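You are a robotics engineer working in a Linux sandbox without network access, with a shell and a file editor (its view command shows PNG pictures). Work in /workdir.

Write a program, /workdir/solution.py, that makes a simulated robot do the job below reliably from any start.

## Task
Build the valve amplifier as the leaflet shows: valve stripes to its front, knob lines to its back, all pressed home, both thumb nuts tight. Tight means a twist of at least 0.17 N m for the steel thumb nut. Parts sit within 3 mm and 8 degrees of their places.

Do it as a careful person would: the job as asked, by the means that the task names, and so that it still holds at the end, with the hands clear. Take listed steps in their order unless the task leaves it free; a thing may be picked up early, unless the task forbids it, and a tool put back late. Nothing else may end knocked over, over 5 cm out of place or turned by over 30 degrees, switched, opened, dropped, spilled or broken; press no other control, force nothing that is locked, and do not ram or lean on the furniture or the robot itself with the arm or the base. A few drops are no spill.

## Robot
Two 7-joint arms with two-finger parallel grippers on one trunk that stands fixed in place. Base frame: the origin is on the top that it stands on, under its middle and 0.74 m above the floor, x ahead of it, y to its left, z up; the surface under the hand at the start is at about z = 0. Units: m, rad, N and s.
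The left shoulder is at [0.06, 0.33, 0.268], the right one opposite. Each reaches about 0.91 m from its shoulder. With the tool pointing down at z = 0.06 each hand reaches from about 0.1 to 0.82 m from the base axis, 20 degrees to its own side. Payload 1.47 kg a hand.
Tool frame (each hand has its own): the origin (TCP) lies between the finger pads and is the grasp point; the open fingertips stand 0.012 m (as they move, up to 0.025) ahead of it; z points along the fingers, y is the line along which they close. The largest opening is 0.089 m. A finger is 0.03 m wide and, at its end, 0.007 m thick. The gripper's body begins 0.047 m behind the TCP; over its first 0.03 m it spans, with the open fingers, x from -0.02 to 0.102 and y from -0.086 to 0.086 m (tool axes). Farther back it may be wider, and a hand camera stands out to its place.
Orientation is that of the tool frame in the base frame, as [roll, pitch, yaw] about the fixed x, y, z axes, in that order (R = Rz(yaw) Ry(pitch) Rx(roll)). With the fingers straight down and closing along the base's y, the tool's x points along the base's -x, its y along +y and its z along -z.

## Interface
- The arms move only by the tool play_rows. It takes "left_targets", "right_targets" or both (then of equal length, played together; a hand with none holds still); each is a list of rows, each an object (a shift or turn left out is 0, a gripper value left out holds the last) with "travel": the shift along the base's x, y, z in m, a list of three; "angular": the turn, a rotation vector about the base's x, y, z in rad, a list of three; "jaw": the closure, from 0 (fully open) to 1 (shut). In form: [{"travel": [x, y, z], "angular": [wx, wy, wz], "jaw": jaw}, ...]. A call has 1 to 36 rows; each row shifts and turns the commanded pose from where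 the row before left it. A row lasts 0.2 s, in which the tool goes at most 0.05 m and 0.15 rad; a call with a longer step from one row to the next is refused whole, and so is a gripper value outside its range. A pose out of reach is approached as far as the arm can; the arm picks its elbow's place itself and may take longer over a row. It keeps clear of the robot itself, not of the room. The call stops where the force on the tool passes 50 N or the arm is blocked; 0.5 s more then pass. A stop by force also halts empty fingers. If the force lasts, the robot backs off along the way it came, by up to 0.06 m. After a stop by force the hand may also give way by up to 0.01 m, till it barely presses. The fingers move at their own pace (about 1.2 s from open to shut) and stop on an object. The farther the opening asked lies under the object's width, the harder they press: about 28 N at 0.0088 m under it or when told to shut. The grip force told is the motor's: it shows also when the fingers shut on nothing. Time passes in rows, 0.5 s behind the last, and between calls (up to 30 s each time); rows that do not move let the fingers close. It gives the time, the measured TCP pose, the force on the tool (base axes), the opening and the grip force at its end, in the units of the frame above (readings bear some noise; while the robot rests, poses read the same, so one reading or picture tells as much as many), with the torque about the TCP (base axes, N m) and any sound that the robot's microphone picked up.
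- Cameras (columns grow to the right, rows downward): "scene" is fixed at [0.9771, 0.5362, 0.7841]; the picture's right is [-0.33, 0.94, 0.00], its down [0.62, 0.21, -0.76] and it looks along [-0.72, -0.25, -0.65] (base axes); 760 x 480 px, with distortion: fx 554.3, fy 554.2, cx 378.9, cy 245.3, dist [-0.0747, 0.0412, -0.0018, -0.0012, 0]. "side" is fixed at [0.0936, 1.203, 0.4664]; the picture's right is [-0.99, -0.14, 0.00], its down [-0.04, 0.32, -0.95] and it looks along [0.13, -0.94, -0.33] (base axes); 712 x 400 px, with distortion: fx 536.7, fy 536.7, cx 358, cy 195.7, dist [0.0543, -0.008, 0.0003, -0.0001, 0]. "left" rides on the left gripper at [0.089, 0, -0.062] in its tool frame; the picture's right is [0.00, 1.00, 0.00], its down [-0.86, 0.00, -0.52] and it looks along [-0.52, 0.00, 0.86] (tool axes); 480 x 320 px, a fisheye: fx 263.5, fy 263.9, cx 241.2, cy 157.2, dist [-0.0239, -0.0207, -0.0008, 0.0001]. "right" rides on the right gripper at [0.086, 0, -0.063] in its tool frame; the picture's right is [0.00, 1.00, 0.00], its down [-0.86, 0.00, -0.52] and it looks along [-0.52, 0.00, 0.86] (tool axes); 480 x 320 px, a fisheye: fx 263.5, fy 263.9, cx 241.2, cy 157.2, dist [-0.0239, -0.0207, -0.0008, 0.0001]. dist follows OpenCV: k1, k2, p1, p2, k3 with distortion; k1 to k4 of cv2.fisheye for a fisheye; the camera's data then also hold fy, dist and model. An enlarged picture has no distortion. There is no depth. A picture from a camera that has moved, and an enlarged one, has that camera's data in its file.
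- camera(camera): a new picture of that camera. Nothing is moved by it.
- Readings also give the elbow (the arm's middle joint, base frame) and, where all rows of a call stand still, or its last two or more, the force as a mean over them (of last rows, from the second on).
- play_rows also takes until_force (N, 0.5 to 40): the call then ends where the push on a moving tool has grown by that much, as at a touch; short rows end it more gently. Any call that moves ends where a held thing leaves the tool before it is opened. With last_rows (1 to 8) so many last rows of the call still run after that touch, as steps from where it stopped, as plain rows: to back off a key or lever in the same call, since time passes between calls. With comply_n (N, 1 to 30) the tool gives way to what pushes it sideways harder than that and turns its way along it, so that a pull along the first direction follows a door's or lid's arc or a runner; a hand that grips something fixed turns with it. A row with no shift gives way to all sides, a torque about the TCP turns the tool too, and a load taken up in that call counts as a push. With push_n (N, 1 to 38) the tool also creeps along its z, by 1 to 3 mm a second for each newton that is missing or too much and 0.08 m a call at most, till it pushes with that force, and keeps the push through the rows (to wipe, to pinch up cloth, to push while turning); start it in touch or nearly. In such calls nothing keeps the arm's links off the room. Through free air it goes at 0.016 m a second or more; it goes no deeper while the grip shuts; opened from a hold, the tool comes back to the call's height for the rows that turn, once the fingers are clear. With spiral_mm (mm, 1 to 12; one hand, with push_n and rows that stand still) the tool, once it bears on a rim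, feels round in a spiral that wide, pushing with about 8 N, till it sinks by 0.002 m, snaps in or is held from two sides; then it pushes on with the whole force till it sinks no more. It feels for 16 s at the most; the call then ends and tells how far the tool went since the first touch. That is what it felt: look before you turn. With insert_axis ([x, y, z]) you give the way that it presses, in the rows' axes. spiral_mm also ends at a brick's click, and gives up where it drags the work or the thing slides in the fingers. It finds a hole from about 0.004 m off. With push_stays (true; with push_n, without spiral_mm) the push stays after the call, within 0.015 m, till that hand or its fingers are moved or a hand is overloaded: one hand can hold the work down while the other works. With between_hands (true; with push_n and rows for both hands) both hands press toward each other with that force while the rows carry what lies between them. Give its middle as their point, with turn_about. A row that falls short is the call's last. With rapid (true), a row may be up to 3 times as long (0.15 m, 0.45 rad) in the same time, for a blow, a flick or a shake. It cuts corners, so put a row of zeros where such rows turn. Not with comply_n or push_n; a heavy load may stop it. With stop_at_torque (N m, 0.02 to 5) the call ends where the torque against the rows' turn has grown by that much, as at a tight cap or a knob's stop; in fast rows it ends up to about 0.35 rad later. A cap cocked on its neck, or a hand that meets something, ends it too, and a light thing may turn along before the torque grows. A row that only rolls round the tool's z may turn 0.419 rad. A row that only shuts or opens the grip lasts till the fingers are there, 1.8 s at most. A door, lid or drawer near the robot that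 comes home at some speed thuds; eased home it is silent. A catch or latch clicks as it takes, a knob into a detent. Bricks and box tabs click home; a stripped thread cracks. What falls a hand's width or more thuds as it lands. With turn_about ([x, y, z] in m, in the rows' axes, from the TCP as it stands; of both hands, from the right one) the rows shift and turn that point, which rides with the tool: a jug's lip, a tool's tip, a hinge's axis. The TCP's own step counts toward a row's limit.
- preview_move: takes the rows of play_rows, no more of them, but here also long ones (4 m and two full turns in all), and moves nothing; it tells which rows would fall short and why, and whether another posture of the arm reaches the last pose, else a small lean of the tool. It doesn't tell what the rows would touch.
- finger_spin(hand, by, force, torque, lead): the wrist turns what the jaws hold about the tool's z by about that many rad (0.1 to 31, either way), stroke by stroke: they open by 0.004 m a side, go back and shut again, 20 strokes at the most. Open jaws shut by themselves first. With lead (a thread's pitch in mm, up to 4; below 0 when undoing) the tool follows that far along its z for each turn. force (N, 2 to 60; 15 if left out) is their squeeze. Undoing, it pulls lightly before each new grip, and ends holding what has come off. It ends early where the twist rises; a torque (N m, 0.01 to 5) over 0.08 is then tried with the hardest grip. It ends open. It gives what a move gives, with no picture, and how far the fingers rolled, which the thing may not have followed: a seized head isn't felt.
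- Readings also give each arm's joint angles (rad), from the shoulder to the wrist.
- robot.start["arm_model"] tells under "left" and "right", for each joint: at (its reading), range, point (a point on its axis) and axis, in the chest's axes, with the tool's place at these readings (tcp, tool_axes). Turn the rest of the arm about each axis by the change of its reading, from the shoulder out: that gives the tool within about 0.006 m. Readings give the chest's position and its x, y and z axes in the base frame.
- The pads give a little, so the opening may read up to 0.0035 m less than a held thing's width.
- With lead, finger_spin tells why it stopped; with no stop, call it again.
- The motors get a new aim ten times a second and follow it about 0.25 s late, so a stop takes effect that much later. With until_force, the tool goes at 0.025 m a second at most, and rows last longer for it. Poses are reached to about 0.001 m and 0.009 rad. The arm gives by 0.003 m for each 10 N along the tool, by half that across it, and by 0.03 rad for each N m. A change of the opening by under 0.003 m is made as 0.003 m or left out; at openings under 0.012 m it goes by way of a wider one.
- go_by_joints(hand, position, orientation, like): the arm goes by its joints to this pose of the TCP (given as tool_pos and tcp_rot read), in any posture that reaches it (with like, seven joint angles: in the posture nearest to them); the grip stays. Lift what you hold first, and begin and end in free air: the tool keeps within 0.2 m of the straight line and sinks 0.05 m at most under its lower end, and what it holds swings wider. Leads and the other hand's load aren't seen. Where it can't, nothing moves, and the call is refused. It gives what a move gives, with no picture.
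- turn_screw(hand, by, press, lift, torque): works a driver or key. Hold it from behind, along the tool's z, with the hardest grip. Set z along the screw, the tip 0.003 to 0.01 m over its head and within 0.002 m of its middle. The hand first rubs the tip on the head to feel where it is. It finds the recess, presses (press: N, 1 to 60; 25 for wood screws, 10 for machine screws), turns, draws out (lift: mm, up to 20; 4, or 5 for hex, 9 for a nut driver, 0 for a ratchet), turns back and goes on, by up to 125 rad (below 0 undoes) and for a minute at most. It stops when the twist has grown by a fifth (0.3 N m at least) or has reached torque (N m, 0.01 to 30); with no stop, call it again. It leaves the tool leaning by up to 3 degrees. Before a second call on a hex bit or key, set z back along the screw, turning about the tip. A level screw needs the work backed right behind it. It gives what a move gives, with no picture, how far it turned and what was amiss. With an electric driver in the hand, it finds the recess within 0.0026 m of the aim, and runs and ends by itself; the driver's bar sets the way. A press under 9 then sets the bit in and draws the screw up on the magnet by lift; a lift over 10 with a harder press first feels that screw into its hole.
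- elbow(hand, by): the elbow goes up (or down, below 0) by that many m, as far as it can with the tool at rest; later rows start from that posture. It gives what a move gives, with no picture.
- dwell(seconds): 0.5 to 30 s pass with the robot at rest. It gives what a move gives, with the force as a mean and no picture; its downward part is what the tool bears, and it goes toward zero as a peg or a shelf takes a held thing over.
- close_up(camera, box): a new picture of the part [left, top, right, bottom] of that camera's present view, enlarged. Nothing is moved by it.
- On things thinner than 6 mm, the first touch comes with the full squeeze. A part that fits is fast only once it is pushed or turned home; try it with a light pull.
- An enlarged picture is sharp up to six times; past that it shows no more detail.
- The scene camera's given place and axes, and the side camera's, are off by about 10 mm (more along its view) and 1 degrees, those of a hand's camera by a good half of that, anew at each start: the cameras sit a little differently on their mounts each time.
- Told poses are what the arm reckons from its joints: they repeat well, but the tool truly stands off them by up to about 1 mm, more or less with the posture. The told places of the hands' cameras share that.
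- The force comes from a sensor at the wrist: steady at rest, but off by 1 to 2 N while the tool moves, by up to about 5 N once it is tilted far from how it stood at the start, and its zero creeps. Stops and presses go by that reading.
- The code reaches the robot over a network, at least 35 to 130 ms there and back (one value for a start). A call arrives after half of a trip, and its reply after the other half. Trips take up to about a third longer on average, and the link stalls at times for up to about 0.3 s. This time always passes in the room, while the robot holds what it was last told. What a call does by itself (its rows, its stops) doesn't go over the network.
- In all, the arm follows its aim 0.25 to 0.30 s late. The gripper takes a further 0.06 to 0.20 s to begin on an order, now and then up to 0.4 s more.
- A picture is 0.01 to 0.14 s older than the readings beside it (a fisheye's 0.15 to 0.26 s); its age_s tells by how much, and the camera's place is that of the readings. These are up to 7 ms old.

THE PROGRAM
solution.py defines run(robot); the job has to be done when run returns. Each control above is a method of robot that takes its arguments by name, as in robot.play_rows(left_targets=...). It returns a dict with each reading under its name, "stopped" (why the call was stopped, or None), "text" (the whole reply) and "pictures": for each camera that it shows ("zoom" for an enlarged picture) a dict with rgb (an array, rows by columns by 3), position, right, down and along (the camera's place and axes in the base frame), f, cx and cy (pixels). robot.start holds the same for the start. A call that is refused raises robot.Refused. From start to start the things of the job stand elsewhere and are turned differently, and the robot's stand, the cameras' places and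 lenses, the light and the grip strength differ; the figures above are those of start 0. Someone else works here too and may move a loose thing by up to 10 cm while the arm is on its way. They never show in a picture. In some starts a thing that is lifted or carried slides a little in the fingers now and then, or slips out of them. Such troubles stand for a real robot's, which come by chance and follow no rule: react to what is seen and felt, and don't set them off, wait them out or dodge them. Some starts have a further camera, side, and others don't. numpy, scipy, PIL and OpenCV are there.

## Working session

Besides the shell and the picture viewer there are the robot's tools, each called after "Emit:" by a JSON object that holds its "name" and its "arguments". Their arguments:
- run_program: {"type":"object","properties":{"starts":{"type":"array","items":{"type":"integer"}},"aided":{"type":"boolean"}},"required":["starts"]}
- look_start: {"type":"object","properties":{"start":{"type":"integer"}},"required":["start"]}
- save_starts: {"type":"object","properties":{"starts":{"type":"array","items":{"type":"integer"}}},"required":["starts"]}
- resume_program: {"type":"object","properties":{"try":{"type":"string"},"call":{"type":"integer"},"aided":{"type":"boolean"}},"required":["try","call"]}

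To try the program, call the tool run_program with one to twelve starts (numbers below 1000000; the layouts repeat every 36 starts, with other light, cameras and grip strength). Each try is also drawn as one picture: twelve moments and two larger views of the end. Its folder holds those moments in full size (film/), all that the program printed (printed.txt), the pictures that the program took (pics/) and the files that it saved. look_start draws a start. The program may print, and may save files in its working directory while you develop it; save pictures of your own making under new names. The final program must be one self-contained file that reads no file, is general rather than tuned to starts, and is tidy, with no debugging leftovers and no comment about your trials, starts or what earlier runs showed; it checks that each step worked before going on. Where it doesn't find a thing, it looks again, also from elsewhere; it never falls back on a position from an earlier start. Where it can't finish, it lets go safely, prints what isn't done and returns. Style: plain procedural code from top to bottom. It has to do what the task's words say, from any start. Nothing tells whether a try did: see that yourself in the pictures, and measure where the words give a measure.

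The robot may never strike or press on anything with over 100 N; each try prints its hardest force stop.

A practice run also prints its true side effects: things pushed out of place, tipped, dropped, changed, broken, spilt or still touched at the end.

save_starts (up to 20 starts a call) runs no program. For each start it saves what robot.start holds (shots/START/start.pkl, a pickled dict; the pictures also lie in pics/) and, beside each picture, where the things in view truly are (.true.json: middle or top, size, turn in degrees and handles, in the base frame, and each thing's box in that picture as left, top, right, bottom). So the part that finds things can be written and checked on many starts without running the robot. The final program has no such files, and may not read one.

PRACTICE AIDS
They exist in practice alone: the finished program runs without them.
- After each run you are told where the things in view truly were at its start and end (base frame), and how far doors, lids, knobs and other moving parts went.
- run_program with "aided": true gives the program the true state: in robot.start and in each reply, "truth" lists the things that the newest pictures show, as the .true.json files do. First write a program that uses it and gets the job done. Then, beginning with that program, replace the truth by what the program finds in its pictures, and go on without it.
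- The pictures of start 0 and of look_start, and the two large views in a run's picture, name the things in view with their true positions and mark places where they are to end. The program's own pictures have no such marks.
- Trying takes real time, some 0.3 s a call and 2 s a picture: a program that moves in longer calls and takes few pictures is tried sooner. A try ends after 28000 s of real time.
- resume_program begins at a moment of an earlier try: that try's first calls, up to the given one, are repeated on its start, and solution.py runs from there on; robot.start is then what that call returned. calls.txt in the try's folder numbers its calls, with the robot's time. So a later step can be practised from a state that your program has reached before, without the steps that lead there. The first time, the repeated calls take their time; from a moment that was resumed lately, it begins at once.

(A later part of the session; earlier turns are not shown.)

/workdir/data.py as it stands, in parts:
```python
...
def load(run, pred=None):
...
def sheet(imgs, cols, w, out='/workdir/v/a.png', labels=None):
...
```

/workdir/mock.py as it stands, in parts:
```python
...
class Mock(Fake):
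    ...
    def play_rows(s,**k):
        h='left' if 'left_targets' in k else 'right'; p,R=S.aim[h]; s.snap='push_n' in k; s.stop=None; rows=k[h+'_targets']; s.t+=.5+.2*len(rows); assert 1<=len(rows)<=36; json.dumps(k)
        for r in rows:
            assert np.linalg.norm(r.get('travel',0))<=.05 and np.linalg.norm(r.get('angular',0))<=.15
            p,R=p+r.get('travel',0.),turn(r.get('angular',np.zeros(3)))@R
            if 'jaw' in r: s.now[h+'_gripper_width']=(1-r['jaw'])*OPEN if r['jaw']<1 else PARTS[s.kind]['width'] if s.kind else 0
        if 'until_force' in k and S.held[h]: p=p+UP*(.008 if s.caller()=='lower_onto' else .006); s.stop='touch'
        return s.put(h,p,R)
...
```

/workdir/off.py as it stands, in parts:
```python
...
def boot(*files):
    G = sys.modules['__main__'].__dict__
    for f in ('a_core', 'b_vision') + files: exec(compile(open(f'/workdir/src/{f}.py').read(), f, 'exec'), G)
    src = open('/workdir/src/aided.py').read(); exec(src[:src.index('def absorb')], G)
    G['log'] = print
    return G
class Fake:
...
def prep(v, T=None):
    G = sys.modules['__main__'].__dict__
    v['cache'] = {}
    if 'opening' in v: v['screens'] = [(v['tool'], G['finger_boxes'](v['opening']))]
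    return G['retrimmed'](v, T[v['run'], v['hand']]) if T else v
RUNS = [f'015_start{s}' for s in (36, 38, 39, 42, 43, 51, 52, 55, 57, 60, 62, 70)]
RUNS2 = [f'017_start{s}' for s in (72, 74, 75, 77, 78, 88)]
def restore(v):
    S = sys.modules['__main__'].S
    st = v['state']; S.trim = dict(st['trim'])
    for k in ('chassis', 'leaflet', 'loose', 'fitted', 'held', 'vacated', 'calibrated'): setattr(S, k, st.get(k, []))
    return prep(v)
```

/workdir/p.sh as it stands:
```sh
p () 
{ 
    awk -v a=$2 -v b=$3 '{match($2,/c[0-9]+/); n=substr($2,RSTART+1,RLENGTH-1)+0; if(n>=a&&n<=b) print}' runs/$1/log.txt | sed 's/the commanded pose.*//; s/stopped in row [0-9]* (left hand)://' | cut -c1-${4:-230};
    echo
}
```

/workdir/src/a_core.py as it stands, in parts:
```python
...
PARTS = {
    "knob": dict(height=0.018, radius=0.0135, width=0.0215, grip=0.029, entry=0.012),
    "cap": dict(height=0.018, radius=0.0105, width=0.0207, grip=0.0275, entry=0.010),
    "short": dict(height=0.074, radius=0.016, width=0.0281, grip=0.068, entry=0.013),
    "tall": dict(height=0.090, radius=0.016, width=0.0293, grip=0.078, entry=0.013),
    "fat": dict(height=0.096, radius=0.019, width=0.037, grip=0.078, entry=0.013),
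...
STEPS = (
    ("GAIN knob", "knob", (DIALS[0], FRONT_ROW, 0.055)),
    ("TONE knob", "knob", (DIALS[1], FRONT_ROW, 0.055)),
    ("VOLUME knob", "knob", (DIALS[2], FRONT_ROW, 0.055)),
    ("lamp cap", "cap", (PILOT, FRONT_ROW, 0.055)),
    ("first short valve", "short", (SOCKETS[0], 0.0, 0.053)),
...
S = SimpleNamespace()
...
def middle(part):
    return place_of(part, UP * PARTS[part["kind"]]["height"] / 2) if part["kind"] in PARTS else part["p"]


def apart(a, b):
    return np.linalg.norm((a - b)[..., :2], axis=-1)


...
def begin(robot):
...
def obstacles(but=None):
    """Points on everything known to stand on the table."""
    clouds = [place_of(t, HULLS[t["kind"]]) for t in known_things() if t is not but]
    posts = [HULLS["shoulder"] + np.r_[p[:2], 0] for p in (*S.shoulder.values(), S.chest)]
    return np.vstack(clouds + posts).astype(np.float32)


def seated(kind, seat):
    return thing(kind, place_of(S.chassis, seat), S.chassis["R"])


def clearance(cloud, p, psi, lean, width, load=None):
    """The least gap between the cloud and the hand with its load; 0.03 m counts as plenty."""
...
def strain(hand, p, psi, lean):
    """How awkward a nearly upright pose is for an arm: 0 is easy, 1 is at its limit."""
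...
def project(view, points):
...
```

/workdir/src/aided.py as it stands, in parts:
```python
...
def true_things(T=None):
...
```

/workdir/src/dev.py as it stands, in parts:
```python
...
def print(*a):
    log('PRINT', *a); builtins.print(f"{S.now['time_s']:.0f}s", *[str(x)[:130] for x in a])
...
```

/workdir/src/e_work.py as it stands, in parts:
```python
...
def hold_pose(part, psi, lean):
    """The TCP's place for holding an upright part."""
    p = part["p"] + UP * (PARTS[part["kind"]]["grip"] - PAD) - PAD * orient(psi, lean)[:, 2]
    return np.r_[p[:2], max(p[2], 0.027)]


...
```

View /workdir/v/a.png

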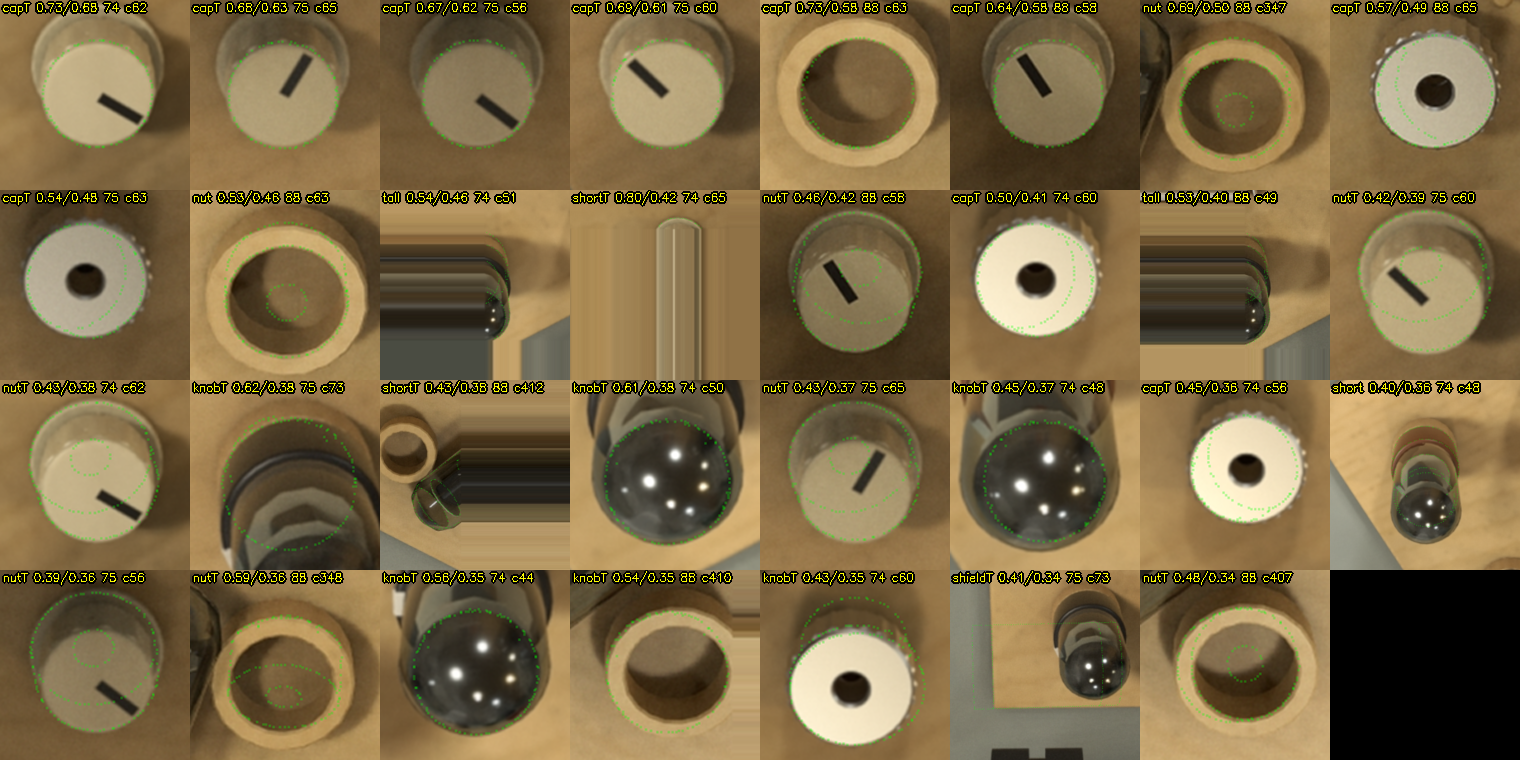

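```bash
cd /workdir && awk '/DONE lamp/,/PRINT/' runs/017_start77/log.txt | grep -v '\]  \.' | cut -c1-120 | head -24; cat > r7.py <<'E'
from off import *
boot('c_shapes','d_find','e_work')
begin(Fake('017_start77')); v=restore(load('017_start77',lambda d:'examine' in d['stack'] and len(d['state']['fitted'])==4)[0])
part=min([t for t in S.loose if t['kind']=='short'],key=lambda t:t['p'][1]); goal=seated('short',STEPS[4][2]); cloud=obstacles(part)
for t in (part,goal):
  print([(int(a),round(strain('left',hold_pose(t,np.radians(a),0),np.radians(a),0),1),round(clearance(cloud,hold_pose(t,np.radians(a),0),np.radians(a),0,.044)*1000)) for a in range(0,360,20)])
E
python3 r7.py | sed 's/np.float64//g'
```

```text
[302s c169] DONE lamp cap snap
[302s c169]   grasp 2.4101 left [340.0, 260.0] 0.0
[314s c174] EXAMINE short sc 0.54 at [0.2602, 0.2199, 0.047] yaw 0 tilt 0 ERR [-0.8, -0.1, -0.0] yaw 64.0 truetilt 0
[314s c174]   mark 0.09 yaw 111.7
[314s c174]   grasp 3.6628 left [422.0, 250.0] 0.0
[318s c176] EXAMINE short sc 0.60 at [0.2601, 0.2197, 0.047] yaw 92 tilt 0 ERR [-0.9, -0.3, -0.0] yaw 155.7 truetilt 0
[318s c176]   mark 0.09 yaw -166.6
[318s c176]   grasp 3.5074 left [-177.0, -80.0] 0.0
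[326s c178] EXAMINE short sc 0.58 at [0.2604, 0.2205, 0.047] yaw -177 tilt 0 ERR [-0.6, 0.5, -0.0] yaw -112.7 truetilt 0
[326s c178]   mark 1.20 yaw -63.6
[326s c178]   grasp 3.6631 left [-54.0, -70.0] 0.0
[331s c180] EXAMINE short sc 0.56 at [0.2601, 0.22, 0.047] yaw -64 tilt 0 ERR [-0.9, 0.0, -0.0] yaw 0.4 truetilt 0
[331s c180]   mark 0.12 yaw 99.1
[331s c180]   grasp 2.5065 left [368.0, 260.0] 0.0
[334s c182] EXAMINE short sc 0.58 at [0.2599, 0.22, 0.047] yaw 28 tilt 0 ERR [-1.1, -0.0, -0.0] yaw 92.1 truetilt 0
[334s c182]   mark 0.12 yaw 34.7
[334s c182]   grasp 4.0965 left [120.0, -80.0] 0.0
[339s c184] EXAMINE short sc 0.62 at [0.2604, 0.2195, 0.047] yaw 120 tilt 0 ERR [-0.6, -0.5, -0.0] yaw -176.2 truetilt 0
[339s c184]   mark 1.01 yaw -63.6
[339s c184]   grasp 3.9256 left [-54.0, -70.0] 0.0
[339s c184] PRINT first short valve: the mark on the short does not show
[(0, 0.0, 16), (20, 0.0, 18), (40, 0.0, 20), (60, 0.0, 12), (80, 0.0, 1), (100, 0.0, 1), (120, (0.4), 10), (140, (1.1), 20), (160, (1.2), 19), (180, (0.5), 16), (200, 0.0, 18), (220, 0.0, 21), (240, 0.0, 12), (260, 0.0, 1), (280, 0.0, 1), (300, 0.0, 10), (320, 0.0, 19), (340, 0.0, 19)]
[(0, 0.0, -9), (20, 0.0, -9), (40, 0.0, -6), (60, 0.0, 0), (80, 0.0, 8), (100, (0.4), 10), (120, (1.1), 8), (140, (1.2), 0), (160, (0.5), -6), (180, 0.0, -9), (200, 0.0, -9), (220, 0.0, -6), (240, 0.0, 2), (260, 0.0, 9), (280, 0.0, 10), (300, 0.0, 9), (320, 0.0, 2), (340, 0.0, -6)]
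```

```bash
cd /workdir && . ./p.sh; p 015_start55 144 166 220; cat > r8.py <<'E'
from off import *
boot('c_shapes','d_find','e_work')
T=pickle.load(open('trims.pkl','rb'))
begin(Fake('015_start55')); V=[prep(v,T) for v in load('015_start55',lambda d:d['dist'] is None and d['call']<170)]
ims=[];labs=[]
for v in V:
    for t in v['truth']:
        if t['name']=='short valve' and t['centre'][1]>.5 and v['f']>700:
            c=np.array(t['centre']); u,w=project(v,c)
            if 120<u<360 and 120<w<360: ims.append(v['rgb']); labs.append(f"{v['call']} {t['centre']} {t['tilt']} {t['yaw']}")
print(len(ims)); sheet(ims[-8:],4,380,labels=labs[-8:])
E
python3 r8.py
```

```text
[211s c144]  . do/set_fingers l [0.2774, 0.3259, 0.1166] F [-0.1, 0.1, -0.1] w 0.0368 q3,7 0.415 1.63
[212s c145]  . do/rise l [0.2773, 0.3264, 0.1677] F [0.1, 0.0, 0.2] w 0.0368 q3,7 0.356 1.628
[213s c146]  . do/rise l [0.2778, 0.3258, 0.1766] F [0.0, 0.0, -0.2] w 0.0368 q3,7 0.349 1.63
[214s c147]  . do/rest l [0.2778, 0.3257, 0.1765] F [0.0, -0.1, 0.3] w 0.0368 q3,7 0.349 1.63
[214s c148] SEATED first short valve [0.3705, 0.0634, 0.0] 0 -5.0
[214s c148] choose short 0.7014 left 6.9464 4.1539 0.016 0.0133 0.0 0.0
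[218s c149]  . do/travel l [0.2824, 0.5614, 0.1346] F [0.1, -0.4, 0.1] w 0.048 q3,7 -0.403 0.007
[221s c151]  . do/feel_along l [0.2828, 0.5619, 0.0749] F [0.0, -0.3, 0.4] w 0.048 q3,7 -0.447 -0.033
[223s c152]  . do/set_fingers l [0.2828, 0.562, 0.075] F [-0.1, 0.4, 0.5] w 0.028 q3,7 -0.447 -0.035
[224s c153]  . do/rise l [0.2824, 0.5616, 0.0999] F [0.1, -0.1, -4.3] w 0.028 q3,7 -0.424 -0.009
[231s c154]  . do/travel l [0.2875, 0.2667, 0.1985] F [-0.5, -2.3, 4.8] w 0.0295 q3,7 -0.284 -1.651 the left upper arm leant on something, up to 13 N  the force on the tool passed its limit at 62 N (the readings are from
[231s c154] SETBACK second short valve the left hand could not go on:  the force on the tool passed its limit at 62 N (the readings are from after the stop); 
[231s c155] TRUTH 0.0295 [('short', [0.277, 0.326, 0.09], 0), ('short', [0.285, 0.264, 0.176], 11)]
[233s c156]  . set_fingers l [0.2878, 0.2667, 0.1995] F [0.0, -0.3, 0.0] w 0.0491 q3,7 -0.291 -1.655
[235s c157]  . rise l [0.2862, 0.2675, 0.2954] F [-0.2, -0.1, 0.0] w 0.0491 q3,7 -0.222 -1.649
[236s c158]  . rise l [0.2876, 0.2667, 0.3003] F [-0.4, -0.2, 0.0] w 0.0491 q3,7 -0.22 -1.648
[238s c159]  . scan l [0.3504, 0.3297, 0.3643] F [-0.4, 0.0, -0.2] w 0.0 q3,7 -0.475 -1.484
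[238s c163] AFTER [('short', [0.277, 0.326, 0.09], 0), ('short', [0.29, 0.262, 0.174], 13)]
[238s c165] NO PART second short valve
[238s c165] choose shield 1.7639 left -1.9722 -1.6057 0.0161 0.0061 0.0 0.037
[242s c166]  . do/travel l [0.4558, 0.1603, 0.1167] F [0.2, -0.2, -0.1] w 0.0584 q3,7 -0.272 -1.581

2
```

View /workdir/v/a.png

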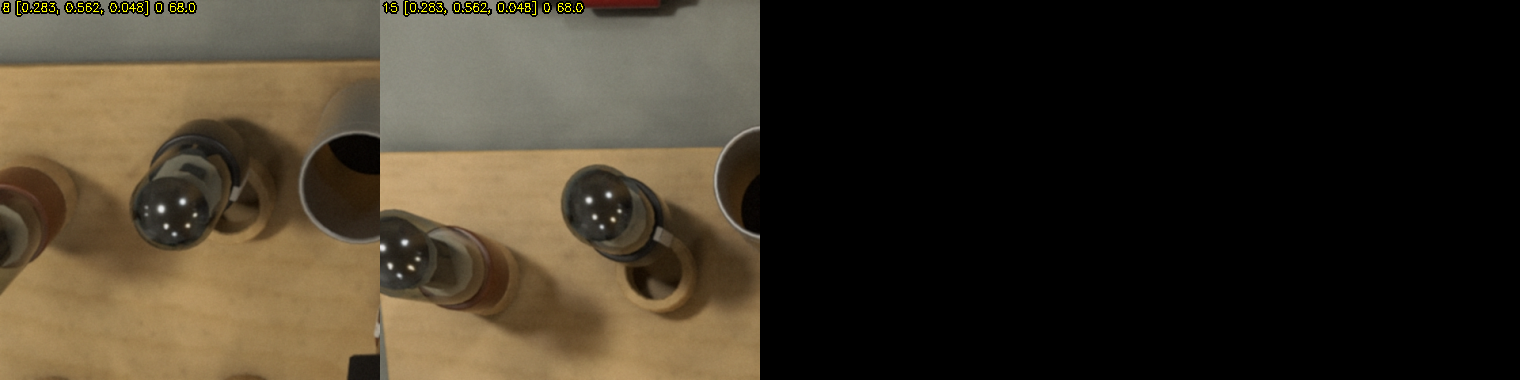

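```bash
cd /workdir && cat > solution.py <<'E'
import numpy as np
def run(robot):
    def go(tag, rows, **k):
        r = robot.play_rows(left_targets=rows + [{}] * 2, **k)
        print(tag, r['left_tool_pos'], r['left_wrist_force'], r['left_wrist_torque'], r['stopped'])
        return r
    def board():
        print([(t['name'], t['centre'], t['yaw'], t['tilt']) for t in robot.camera(camera='scene')['truth'] if 'valve board' in t['name'] or 'short' in t['name'] and t['centre'][1] > .45])
    board()
    for i in range(3):
        go('up', [{'travel': [0, 0, .0012}] if False else [{'travel': [0, 0, .0012]}])
    board()
    for i in range(5):
        a = .06
        go('twist', [{'angular': [0, 0, s * a], 'travel': [0, 0, .00025]} for s in (1, 1, -1, -1, -1, -1, 1, 1)])
    board()
    for ax in (0, 1, 0, 1):
        v = np.eye(3)[ax] * .025
        go('rock%d' % ax, [{'angular': (s * v).tolist(), 'travel': [0, 0, .00025]} for s in (1, 1, -1, -1, -1, -1, 1, 1)], turn_about=[0, 0, -.06])
    board()
E
sed -i "s/\[{'travel': \[0, 0, .0012}\] if False else //" solution.py; python3 -c "import solution"; grep -n "^ *15[0-4]" runs/015_start55/calls.txt | cut -c1-150
```

```text
150:150 217.7 s close_up
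151:151 221.3 s play_rows
152:152 222.7 s play_rows
153:153 224.3 s play_rows
154:154 231.1 s play_rows
```

Emit:
{"name": "resume_program", "arguments": {"try": "015_start55", "call": 152, "aided": true}}

```text
start 55: the program ran to its end; ended at 250 s after 16 calls; force stops 0; side effects: va valve1 is still touched; picture: runs/018_start55/film.png
truly, at the start (base frame, m): amplifier chassis middle [0.273, 0.222, 0.085], turned -92.0 degrees; valve shield middle [0.343, 0.569, 0.042], turned -65.0 degrees; valve shield middle [0.455, 0.16, 0.033], turned -153.0 degrees; valve guard middle [0.32, -0.165, 0.031], turned 0.0 degrees; short valve middle [0.215, 0.455, 0.047], turned -65.0 degrees; short valve middle [0.283, 0.562, 0.048], turned 68.0 degrees; tall valve middle [0.215, 0.545, 0.055], turned -80.0 degrees; tall valve middle [0.36, 0.5, 0.055], turned -105.0 degrees; fat valve middle [0.29, 0.455, 0.058], turned -55.0 degrees; cream knob middle [0.22, -0.03, 0.018], turned -60.0 degrees; cream knob middle [0.235, -0.107, 0.018], turned 55.0 degrees; cream knob middle [0.3, -0.03, 0.018], turned -130.0 degrees; red lamp cap middle [0.3, -0.09, 0.018], turned -90.0 degrees; steel thumb nut middle [0.42, -0.03, 0.018], turned -90.0 degrees; steel thumb nut middle [0.436, -0.103, 0.018], turned -2.0 degrees; amplifier leaflet middle [0.611, 0.176, 0.133], turned -91.0 degrees
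truly, at the end (base frame, m): amplifier chassis middle [0.273, 0.222, 0.085], turned -92.0 degrees; valve shield middle [0.344, 0.567, 0.056], turned -65.0 degrees; valve shield middle [0.455, 0.16, 0.033], turned -153.0 degrees; valve guard middle [0.32, -0.165, 0.031], turned 0.0 degrees; short valve middle [0.277, 0.326, 0.09], turned -97.0 degrees; short valve middle [0.284, 0.562, 0.065], turned 68.0 degrees; tall valve middle [0.216, 0.543, 0.069], turned -80.0 degrees; tall valve middle [0.361, 0.497, 0.063], turned -105.0 degrees; fat valve middle [0.291, 0.453, 0.064], turned -55.0 degrees; cream knob middle [0.214, 0.329, 0.082], turned -93.0 degrees; cream knob middle [0.213, 0.277, 0.064], turned -91.0 degrees; cream knob middle [0.215, 0.33, 0.064], turned -93.0 degrees; red lamp cap middle [0.207, 0.147, 0.064], turned -82.0 degrees; steel thumb nut middle [0.42, -0.03, 0.018], turned -90.0 degrees; steel thumb nut middle [0.436, -0.103, 0.018], turned -2.0 degrees; valve board middle [0.32, 0.501, 0.02], turned -90.0 degrees
[('short valve', [0.283, 0.562, 0.048], 68.0, 1), ('valve board', [0.32, 0.5, 0.011], -90.0, 0)]
up [0.2826, 0.5616, 0.075] [0.1, 0.1, -2.5] [0.04, 0.0, 0.02] None
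up [0.2828, 0.5615, 0.076] [0.2, -0.5, -3.3] [0.02, 0.05, 0.01] None
up [0.2827, 0.5614, 0.0768] [0.3, -0.4, -3.3] [0.03, 0.03, 0.02] None
[('short valve', [0.283, 0.561, 0.05], 68.0, 1), ('valve board', [0.32, 0.5, 0.012], -90.0, 1)]
twist [0.283, 0.5618, 0.079] [-0.1, -0.3, -3.3] [0.13, 0.02, 0.02] None
twist [0.2829, 0.5612, 0.0805] [-0.4, -0.4, -4.2] [0.07, 0.03, 0.0] None
twist [0.2828, 0.5612, 0.0817] [0.3, -0.2, -3.4] [0.09, 0.06, 0.01] None
twist [0.2828, 0.5613, 0.0835] [0.2, -0.5, -4.1] [0.1, 0.1, 0.01] None
twist [0.283, 0.5617, 0.0853] [0.4, -0.4, -4.0] [0.14, 0.07, 0.0] None
[('short valve', [0.283, 0.562, 0.058], 67.0, 1), ('valve board', [0.32, 0.501, 0.016], -90.0, 3)]
rock0 [0.2831, 0.5618, 0.0865] [0.4, -0.6, -4.3] [0.19, 0.08, 0.0] None
rock1 [0.2829, 0.5614, 0.088] [-0.6, 0.1, -4.3] [0.22, 0.07, 0.01] None
rock0 [0.2834, 0.5611, 0.0897] [0.2, -0.1, -4.4] [0.17, 0.14, 0.01] None
rock1 [0.2833, 0.5615, 0.0916] [0.0, -0.2, -4.2] [0.22, 0.11, 0.01] None
[('short valve', [0.284, 0.562, 0.065], 68.0, 1), ('valve board', [0.32, 0.501, 0.02], -90.0, 5)]
```

```bash
cd /workdir && cat > solution.py <<'E'
import numpy as np
def run(robot):
    def go(tag, rows, **k):
        r = robot.play_rows(left_targets=rows + [{}] * 2, **k)
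        T = robot.camera(camera='scene')['truth']
        print(tag, r['left_tool_pos'][2], r['left_wrist_force'], r['left_wrist_torque'], (r['stopped'] or '')[:20], [(t['centre'][1:], t['yaw'], t['tilt']) for t in T if 'valve board' in t['name'] or 'short' in t['name'] and t['centre'][1] > .45])
        return r
    go('up', [{'travel': [0, 0, .002]}])
    z = -.055
    for ax, seq in ((0, (-.08, -.08, -.06, .22, .1, -.1)), (1, (.1, .1, -.2, -.1, -.1, .2)), (2, (.3, .3, -.6, -.3, -.3, .6))):
        for a in seq:
            go('r%d %.2f' % (ax, a), [{'angular': (np.eye(3)[ax] * a / 5).tolist()}] * 5, turn_about=[0, 0, z])
    go('up', [{'travel': [0, 0, .002]}] * 3)
E
```

```text
(no output)
```

Emit:
{"name": "resume_program", "arguments": {"try": "015_start55", "call": 152, "aided": true}}

```text
start 55: the program ran to its end; ended at 263 s after 40 calls; force stops 0; side effects: va valve1 is still touched; picture: runs/019_start55/film.png
truly, at the start (base frame, m): amplifier chassis middle [0.273, 0.222, 0.085], turned -92.0 degrees; valve shield middle [0.343, 0.569, 0.042], turned -65.0 degrees; valve shield middle [0.455, 0.16, 0.033], turned -153.0 degrees; valve guard middle [0.32, -0.165, 0.031], turned 0.0 degrees; short valve middle [0.215, 0.455, 0.047], turned -65.0 degrees; short valve middle [0.283, 0.562, 0.048], turned 68.0 degrees; tall valve middle [0.215, 0.545, 0.055], turned -80.0 degrees; tall valve middle [0.36, 0.5, 0.055], turned -105.0 degrees; fat valve middle [0.29, 0.455, 0.058], turned -55.0 degrees; cream knob middle [0.22, -0.03, 0.018], turned -60.0 degrees; cream knob middle [0.235, -0.107, 0.018], turned 55.0 degrees; cream knob middle [0.3, -0.03, 0.018], turned -130.0 degrees; red lamp cap middle [0.3,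 -0.09, 0.018], turned -90.0 degrees; steel thumb nut middle [0.42, -0.03, 0.018], turned -90.0 degrees; steel thumb nut middle [0.436, -0.103, 0.018], turned -2.0 degrees; amplifier leaflet middle [0.611, 0.176, 0.133], turned -91.0 degrees
truly, at the end (base frame, m): amplifier chassis middle [0.273, 0.222, 0.085], turned -92.0 degrees; valve shield middle [0.342, 0.573, 0.046], turned -60.0 degrees; valve shield middle [0.455, 0.16, 0.033], turned -153.0 degrees; valve guard middle [0.32, -0.165, 0.031], turned 0.0 degrees; short valve middle [0.277, 0.326, 0.09], turned -97.0 degrees; short valve middle [0.282, 0.561, 0.051], turned 78.0 degrees; tall valve middle [0.216, 0.538, 0.058], turned -75.0 degrees; tall valve middle [0.365, 0.505, 0.057], turned -100.0 degrees; fat valve middle [0.298, 0.455, 0.059], turned -50.0 degrees; cream knob middle [0.214, 0.329, 0.082], turned -93.0 degrees; cream knob middle [0.213, 0.277, 0.064], turned -91.0 degrees; cream knob middle [0.215, 0.33, 0.064], turned -93.0 degrees; red lamp cap middle [0.207, 0.147, 0.064], turned -82.0 degrees; steel thumb nut middle [0.42, -0.03, 0.018], turned -90.0 degrees; steel thumb nut middle [0.436, -0.103, 0.018], turned -2.0 degrees; valve board middle [0.325, 0.503, 0.013], turned -85.0 degrees
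up 0.0757 [-0.3, -0.6, -3.0] [-0.01, 0.07, 0.02]  [([0.561, 0.049], 67.0, 0), ([0.5, 0.012], -90.0, 0)]
r0 -0.08 0.0751 [-0.1, 0.1, -4.7] [0.25, 0.15, 0.01]  [([0.564, 0.048], 67.0, 3), ([0.5, 0.012], -90.0, 0)]
r0 -0.08 0.0757 [-0.6, 0.6, -2.8] [0.45, 0.17, 0.01]  [([0.566, 0.049], 67.0, 7), ([0.5, 0.016], -90.0, 3)]
r0 -0.06 0.0765 [-0.7, 0.7, 0.5] [0.47, 0.25, -0.03]  [([0.569, 0.05], 67.0, 11), ([0.5, 0.021], -90.0, 6)]
r0 0.22 0.0751 [-2.7, 0.9, 0.9] [0.03, 0.17, 0.0]  [([0.563, 0.048], 68.0, 1), ([0.501, 0.011], -89.0, 0)]
r0 0.10 0.0752 [-1.5, 1.7, 0.3] [-0.09, 0.07, 0.02]  [([0.559, 0.048], 68.0, 6), ([0.501, 0.011], -90.0, 0)]
r0 -0.10 0.0751 [0.1, 1.1, -0.2] [0.04, -0.03, 0.01]  [([0.562, 0.048], 68.0, 1), ([0.5, 0.011], -90.0, 0)]
r1 0.10 0.0748 [-0.8, -0.7, 3.0] [-0.06, 0.01, 0.01]  [([0.562, 0.048], 68.0, 6), ([0.5, 0.011], -90.0, 0)]
r1 0.10 0.0754 [-1.5, -0.6, 4.5] [-0.18, -0.1, 0.04]  [([0.562, 0.049], 68.0, 11), ([0.5, 0.011], -90.0, 0)]
r1 -0.20 0.0742 [0.8, -0.9, 4.5] [-0.02, -0.09, 0.03]  [([0.562, 0.047], 67.0, 1), ([0.5, 0.011], -90.0, 0)]
r1 -0.10 0.0741 [-0.6, -0.4, 6.2] [0.0, 0.23, 0.02]  [([0.562, 0.048], 68.0, 6), ([0.5, 0.011], -90.0, 0)]
r1 -0.10 0.0738 [1.9, -1.1, 5.2] [0.13, 0.31, 0.01]  [([0.562, 0.048], 68.0, 10), ([0.5, 0.011], -90.0, 0)]
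r1 0.20 0.074 [0.3, -0.4, 6.3] [0.0, -0.05, 0.03]  [([0.562, 0.047], 67.0, 1), ([0.5, 0.011], -90.0, 0)]
r2 0.30 0.0737 [-2.7, 0.7, 7.5] [0.18, 0.05, -0.51]  [([0.562, 0.047], 78.0, 1), ([0.5, 0.011], -90.0, 0)]
r2 0.30 0.0734 [-2.6, 2.2, 5.3] [0.24, 0.11, -0.45]  [([0.561, 0.047], 79.0, 1), ([0.5, 0.011], -90.0, 0)]
r2 -0.60 0.0731 [0.6, -1.1, 5.2] [-0.06, 0.01, 0.52]  [([0.562, 0.047], 57.0, 0), ([0.5, 0.011], -90.0, 0)]
r2 -0.30 0.0727 [3.3, -1.2, 2.4] [0.05, -0.04, 0.49]  [([0.562, 0.047], 56.0, 0), ([0.5, 0.011], -90.0, 0)]
r2 -0.30 0.0725 [-1.0, -1.0, 5.2] [0.07, 0.04, 0.56]  [([0.562, 0.047], 54.0, 0), ([0.499, 0.011], -90.0, 0)]
r2 0.60 0.0724 [-1.1, -0.2, 3.3] [0.03, 0.07, -0.53]  [([0.561, 0.047], 77.0, 0), ([0.499, 0.011], -90.0, 0)]
up 0.0761 [-0.9, -0.8, -1.9] [0.19, 0.04, -0.1]  [([0.561, 0.051], 78.0, 0), ([0.503, 0.013], -85.0, 1)]
```

```bash
cd /workdir && cat > solution.py <<'E'
import numpy as np
def run(robot):
    def go(tag, rows, **k):
        r = robot.play_rows(left_targets=rows + [{}] * 2, **k)
        T = robot.camera(camera='scene')['truth']
        print(tag, r['left_tool_pos'][2], r['left_wrist_force'][2], r['left_wrist_torque'], (r['stopped'] or '')[:20], [(t['centre'], t['yaw'], t['tilt']) for t in T if 'valve board' in t['name'] or 'short' in t['name'] and t['centre'][1] > .45])
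        return r
    go('up', [{'travel': [0, 0, .003]}] * 3)
    for i in range(9):
        r = go('rock', [{'angular': [0, s * .1, 0]} for s in (1, 1, -1, -1, -1, -1, 1, 1) * 4], turn_about=[0, 0, -.058])
        if r['left_wrist_force'][2] > -2:
            r = go('up', [{'travel': [0, 0, .003]}] * 2)
            if r['left_wrist_force'][2] > -1.5: break
E
```

```text
(no output)
```

Emit:
{"name": "resume_program", "arguments": {"try": "015_start55", "call": 152, "aided": true}}

```text
start 55: the program ran to its end; ended at 241 s after 8 calls; force stops 0; side effects: va valve1 is still touched; picture: runs/020_start55/film.png
truly, at the start (base frame, m): amplifier chassis middle [0.273, 0.222, 0.085], turned -92.0 degrees; valve shield middle [0.343, 0.569, 0.042], turned -65.0 degrees; valve shield middle [0.455, 0.16, 0.033], turned -153.0 degrees; valve guard middle [0.32, -0.165, 0.031], turned 0.0 degrees; short valve middle [0.215, 0.455, 0.047], turned -65.0 degrees; short valve middle [0.283, 0.562, 0.048], turned 68.0 degrees; tall valve middle [0.215, 0.545, 0.055], turned -80.0 degrees; tall valve middle [0.36, 0.5, 0.055], turned -105.0 degrees; fat valve middle [0.29, 0.455, 0.058], turned -55.0 degrees; cream knob middle [0.22, -0.03, 0.018], turned -60.0 degrees; cream knob middle [0.235, -0.107, 0.018], turned 55.0 degrees; cream knob middle [0.3, -0.03, 0.018], turned -130.0 degrees; red lamp cap middle [0.3, -0.09, 0.018], turned -90.0 degrees; steel thumb nut middle [0.42, -0.03, 0.018], turned -90.0 degrees; steel thumb nut middle [0.436, -0.103, 0.018], turned -2.0 degrees; amplifier leaflet middle [0.611, 0.176, 0.133], turned -91.0 degrees
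truly, at the end (base frame, m): amplifier chassis middle [0.273, 0.222, 0.085], turned -92.0 degrees; valve shield middle [0.343, 0.567, 0.042], turned -66.0 degrees; valve shield middle [0.455, 0.16, 0.033], turned -153.0 degrees; valve guard middle [0.32, -0.165, 0.031], turned 0.0 degrees; short valve middle [0.277, 0.326, 0.09], turned -97.0 degrees; short valve middle [0.283, 0.561, 0.063], turned 68.0 degrees; tall valve middle [0.216, 0.546, 0.055], turned -81.0 degrees; tall valve middle [0.36, 0.498, 0.055], turned -106.0 degrees; fat valve middle [0.289, 0.455, 0.058], turned -56.0 degrees; cream knob middle [0.214, 0.329, 0.082], turned -93.0 degrees; cream knob middle [0.213, 0.277, 0.064], turned -91.0 degrees; cream knob middle [0.215, 0.33, 0.064], turned -93.0 degrees; red lamp cap middle [0.207, 0.147, 0.064], turned -82.0 degrees; steel thumb nut middle [0.42, -0.03, 0.018], turned -90.0 degrees; steel thumb nut middle [0.436, -0.103, 0.018], turned -2.0 degrees; valve board middle [0.32, 0.499, 0.011], turned -91.0 degrees
up 0.0821 -3.6 [0.18, 0.07, 0.0]  [([0.283, 0.562, 0.055], 67.0, 1), ([0.32, 0.501, 0.015], -90.0, 3)]
rock 0.0834 -3.3 [0.01, 0.07, -0.01]  [([0.283, 0.562, 0.057], 67.0, 1), ([0.32, 0.5, 0.013], -91.0, 1)]
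rock 0.0841 -0.3 [0.04, 0.01, 0.02]  [([0.283, 0.562, 0.057], 68.0, 1), ([0.32, 0.499, 0.011], -91.0, 0)]
up 0.0901 -0.2 [0.08, -0.01, 0.0]  [([0.283, 0.561, 0.063], 68.0, 1), ([0.32, 0.499, 0.011], -91.0, 0)]
```

```bash
cd /workdir
cat > r9.py <<'E'
from off import *
boot('c_shapes','d_find','e_work')
for run in RUNS+RUNS2:
    seen=[]; out=[]
    for v in load(run,lambda d:d.get('truth')):
        for t in true_things(v['truth']):
            if t['kind'] in PARTS and middle(t)[2]<.06 and abs(t['p'][2])<.025:
                if not any(k==t['kind'] and apart(p,middle(t))<.012 for k,p in seen):
                    seen.append((t['kind'],middle(t)))
                    if v['call']>60: out.append((v['call'],t['kind'],middle(t).round(3).tolist(),t['tilt']))
    if out: print(run,out,[p[:2].tolist() for k,p in seen if k==out[0][1]])
E
python3 r9.py; grep -h "self\|itself" runs/015_start*/log.txt runs/01[0-4]*/log.txt 2>/dev/null | cut -c1-260 | head -12
```

```text
015_start42 [(70, 'knob', [0.367, -0.094, 0.018], 0), (256, 'nut', [0.42, -0.052, 0.021], 49)] [[0.206, -0.033], [0.22, -0.09], [0.3, -0.03], [0.367, -0.094]]
015_start43 [(80, 'knob', [0.199, -0.054, 0.018], 0)] [[0.213, -0.027], [0.213, -0.087], [0.293, -0.027], [0.199, -0.054]]
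015_start51 [(146, 'cap', [0.439, -0.345, 0.018], 0)] [[0.35, -0.34], [0.439, -0.345]]
015_start55 [(160, 'tall', [0.46, 0.288, 0.016], 91), (160, 'tall', [0.147, -0.122, 0.02], 82), (283, 'tall', [0.146, -0.138, 0.02], 82), (283, 'nut', [0.177, 0.446, 0.013], 90), (283, 'nut', [0.221, 0.416, 0.009], 180)] [[0.215, 0.545], [0.36, 0.5], [0.46, 0.28800000000000003], [0.147, -0.122], [0.14600000000000002, -0.138]]
015_start60 [(88, 'knob', [0.261, -0.065, 0.018], 0), (133, 'tall', [0.364, 0.463, 0.024], 91)] [[0.22, -0.03], [0.206, -0.089], [0.3, -0.03], [0.261, -0.065]]
017_start78 [(117, 'knob', [0.24, -0.122, 0.018], 0)] [[0.206, -0.033], [0.22, -0.09], [0.3, -0.03], [0.24, -0.122]]
```

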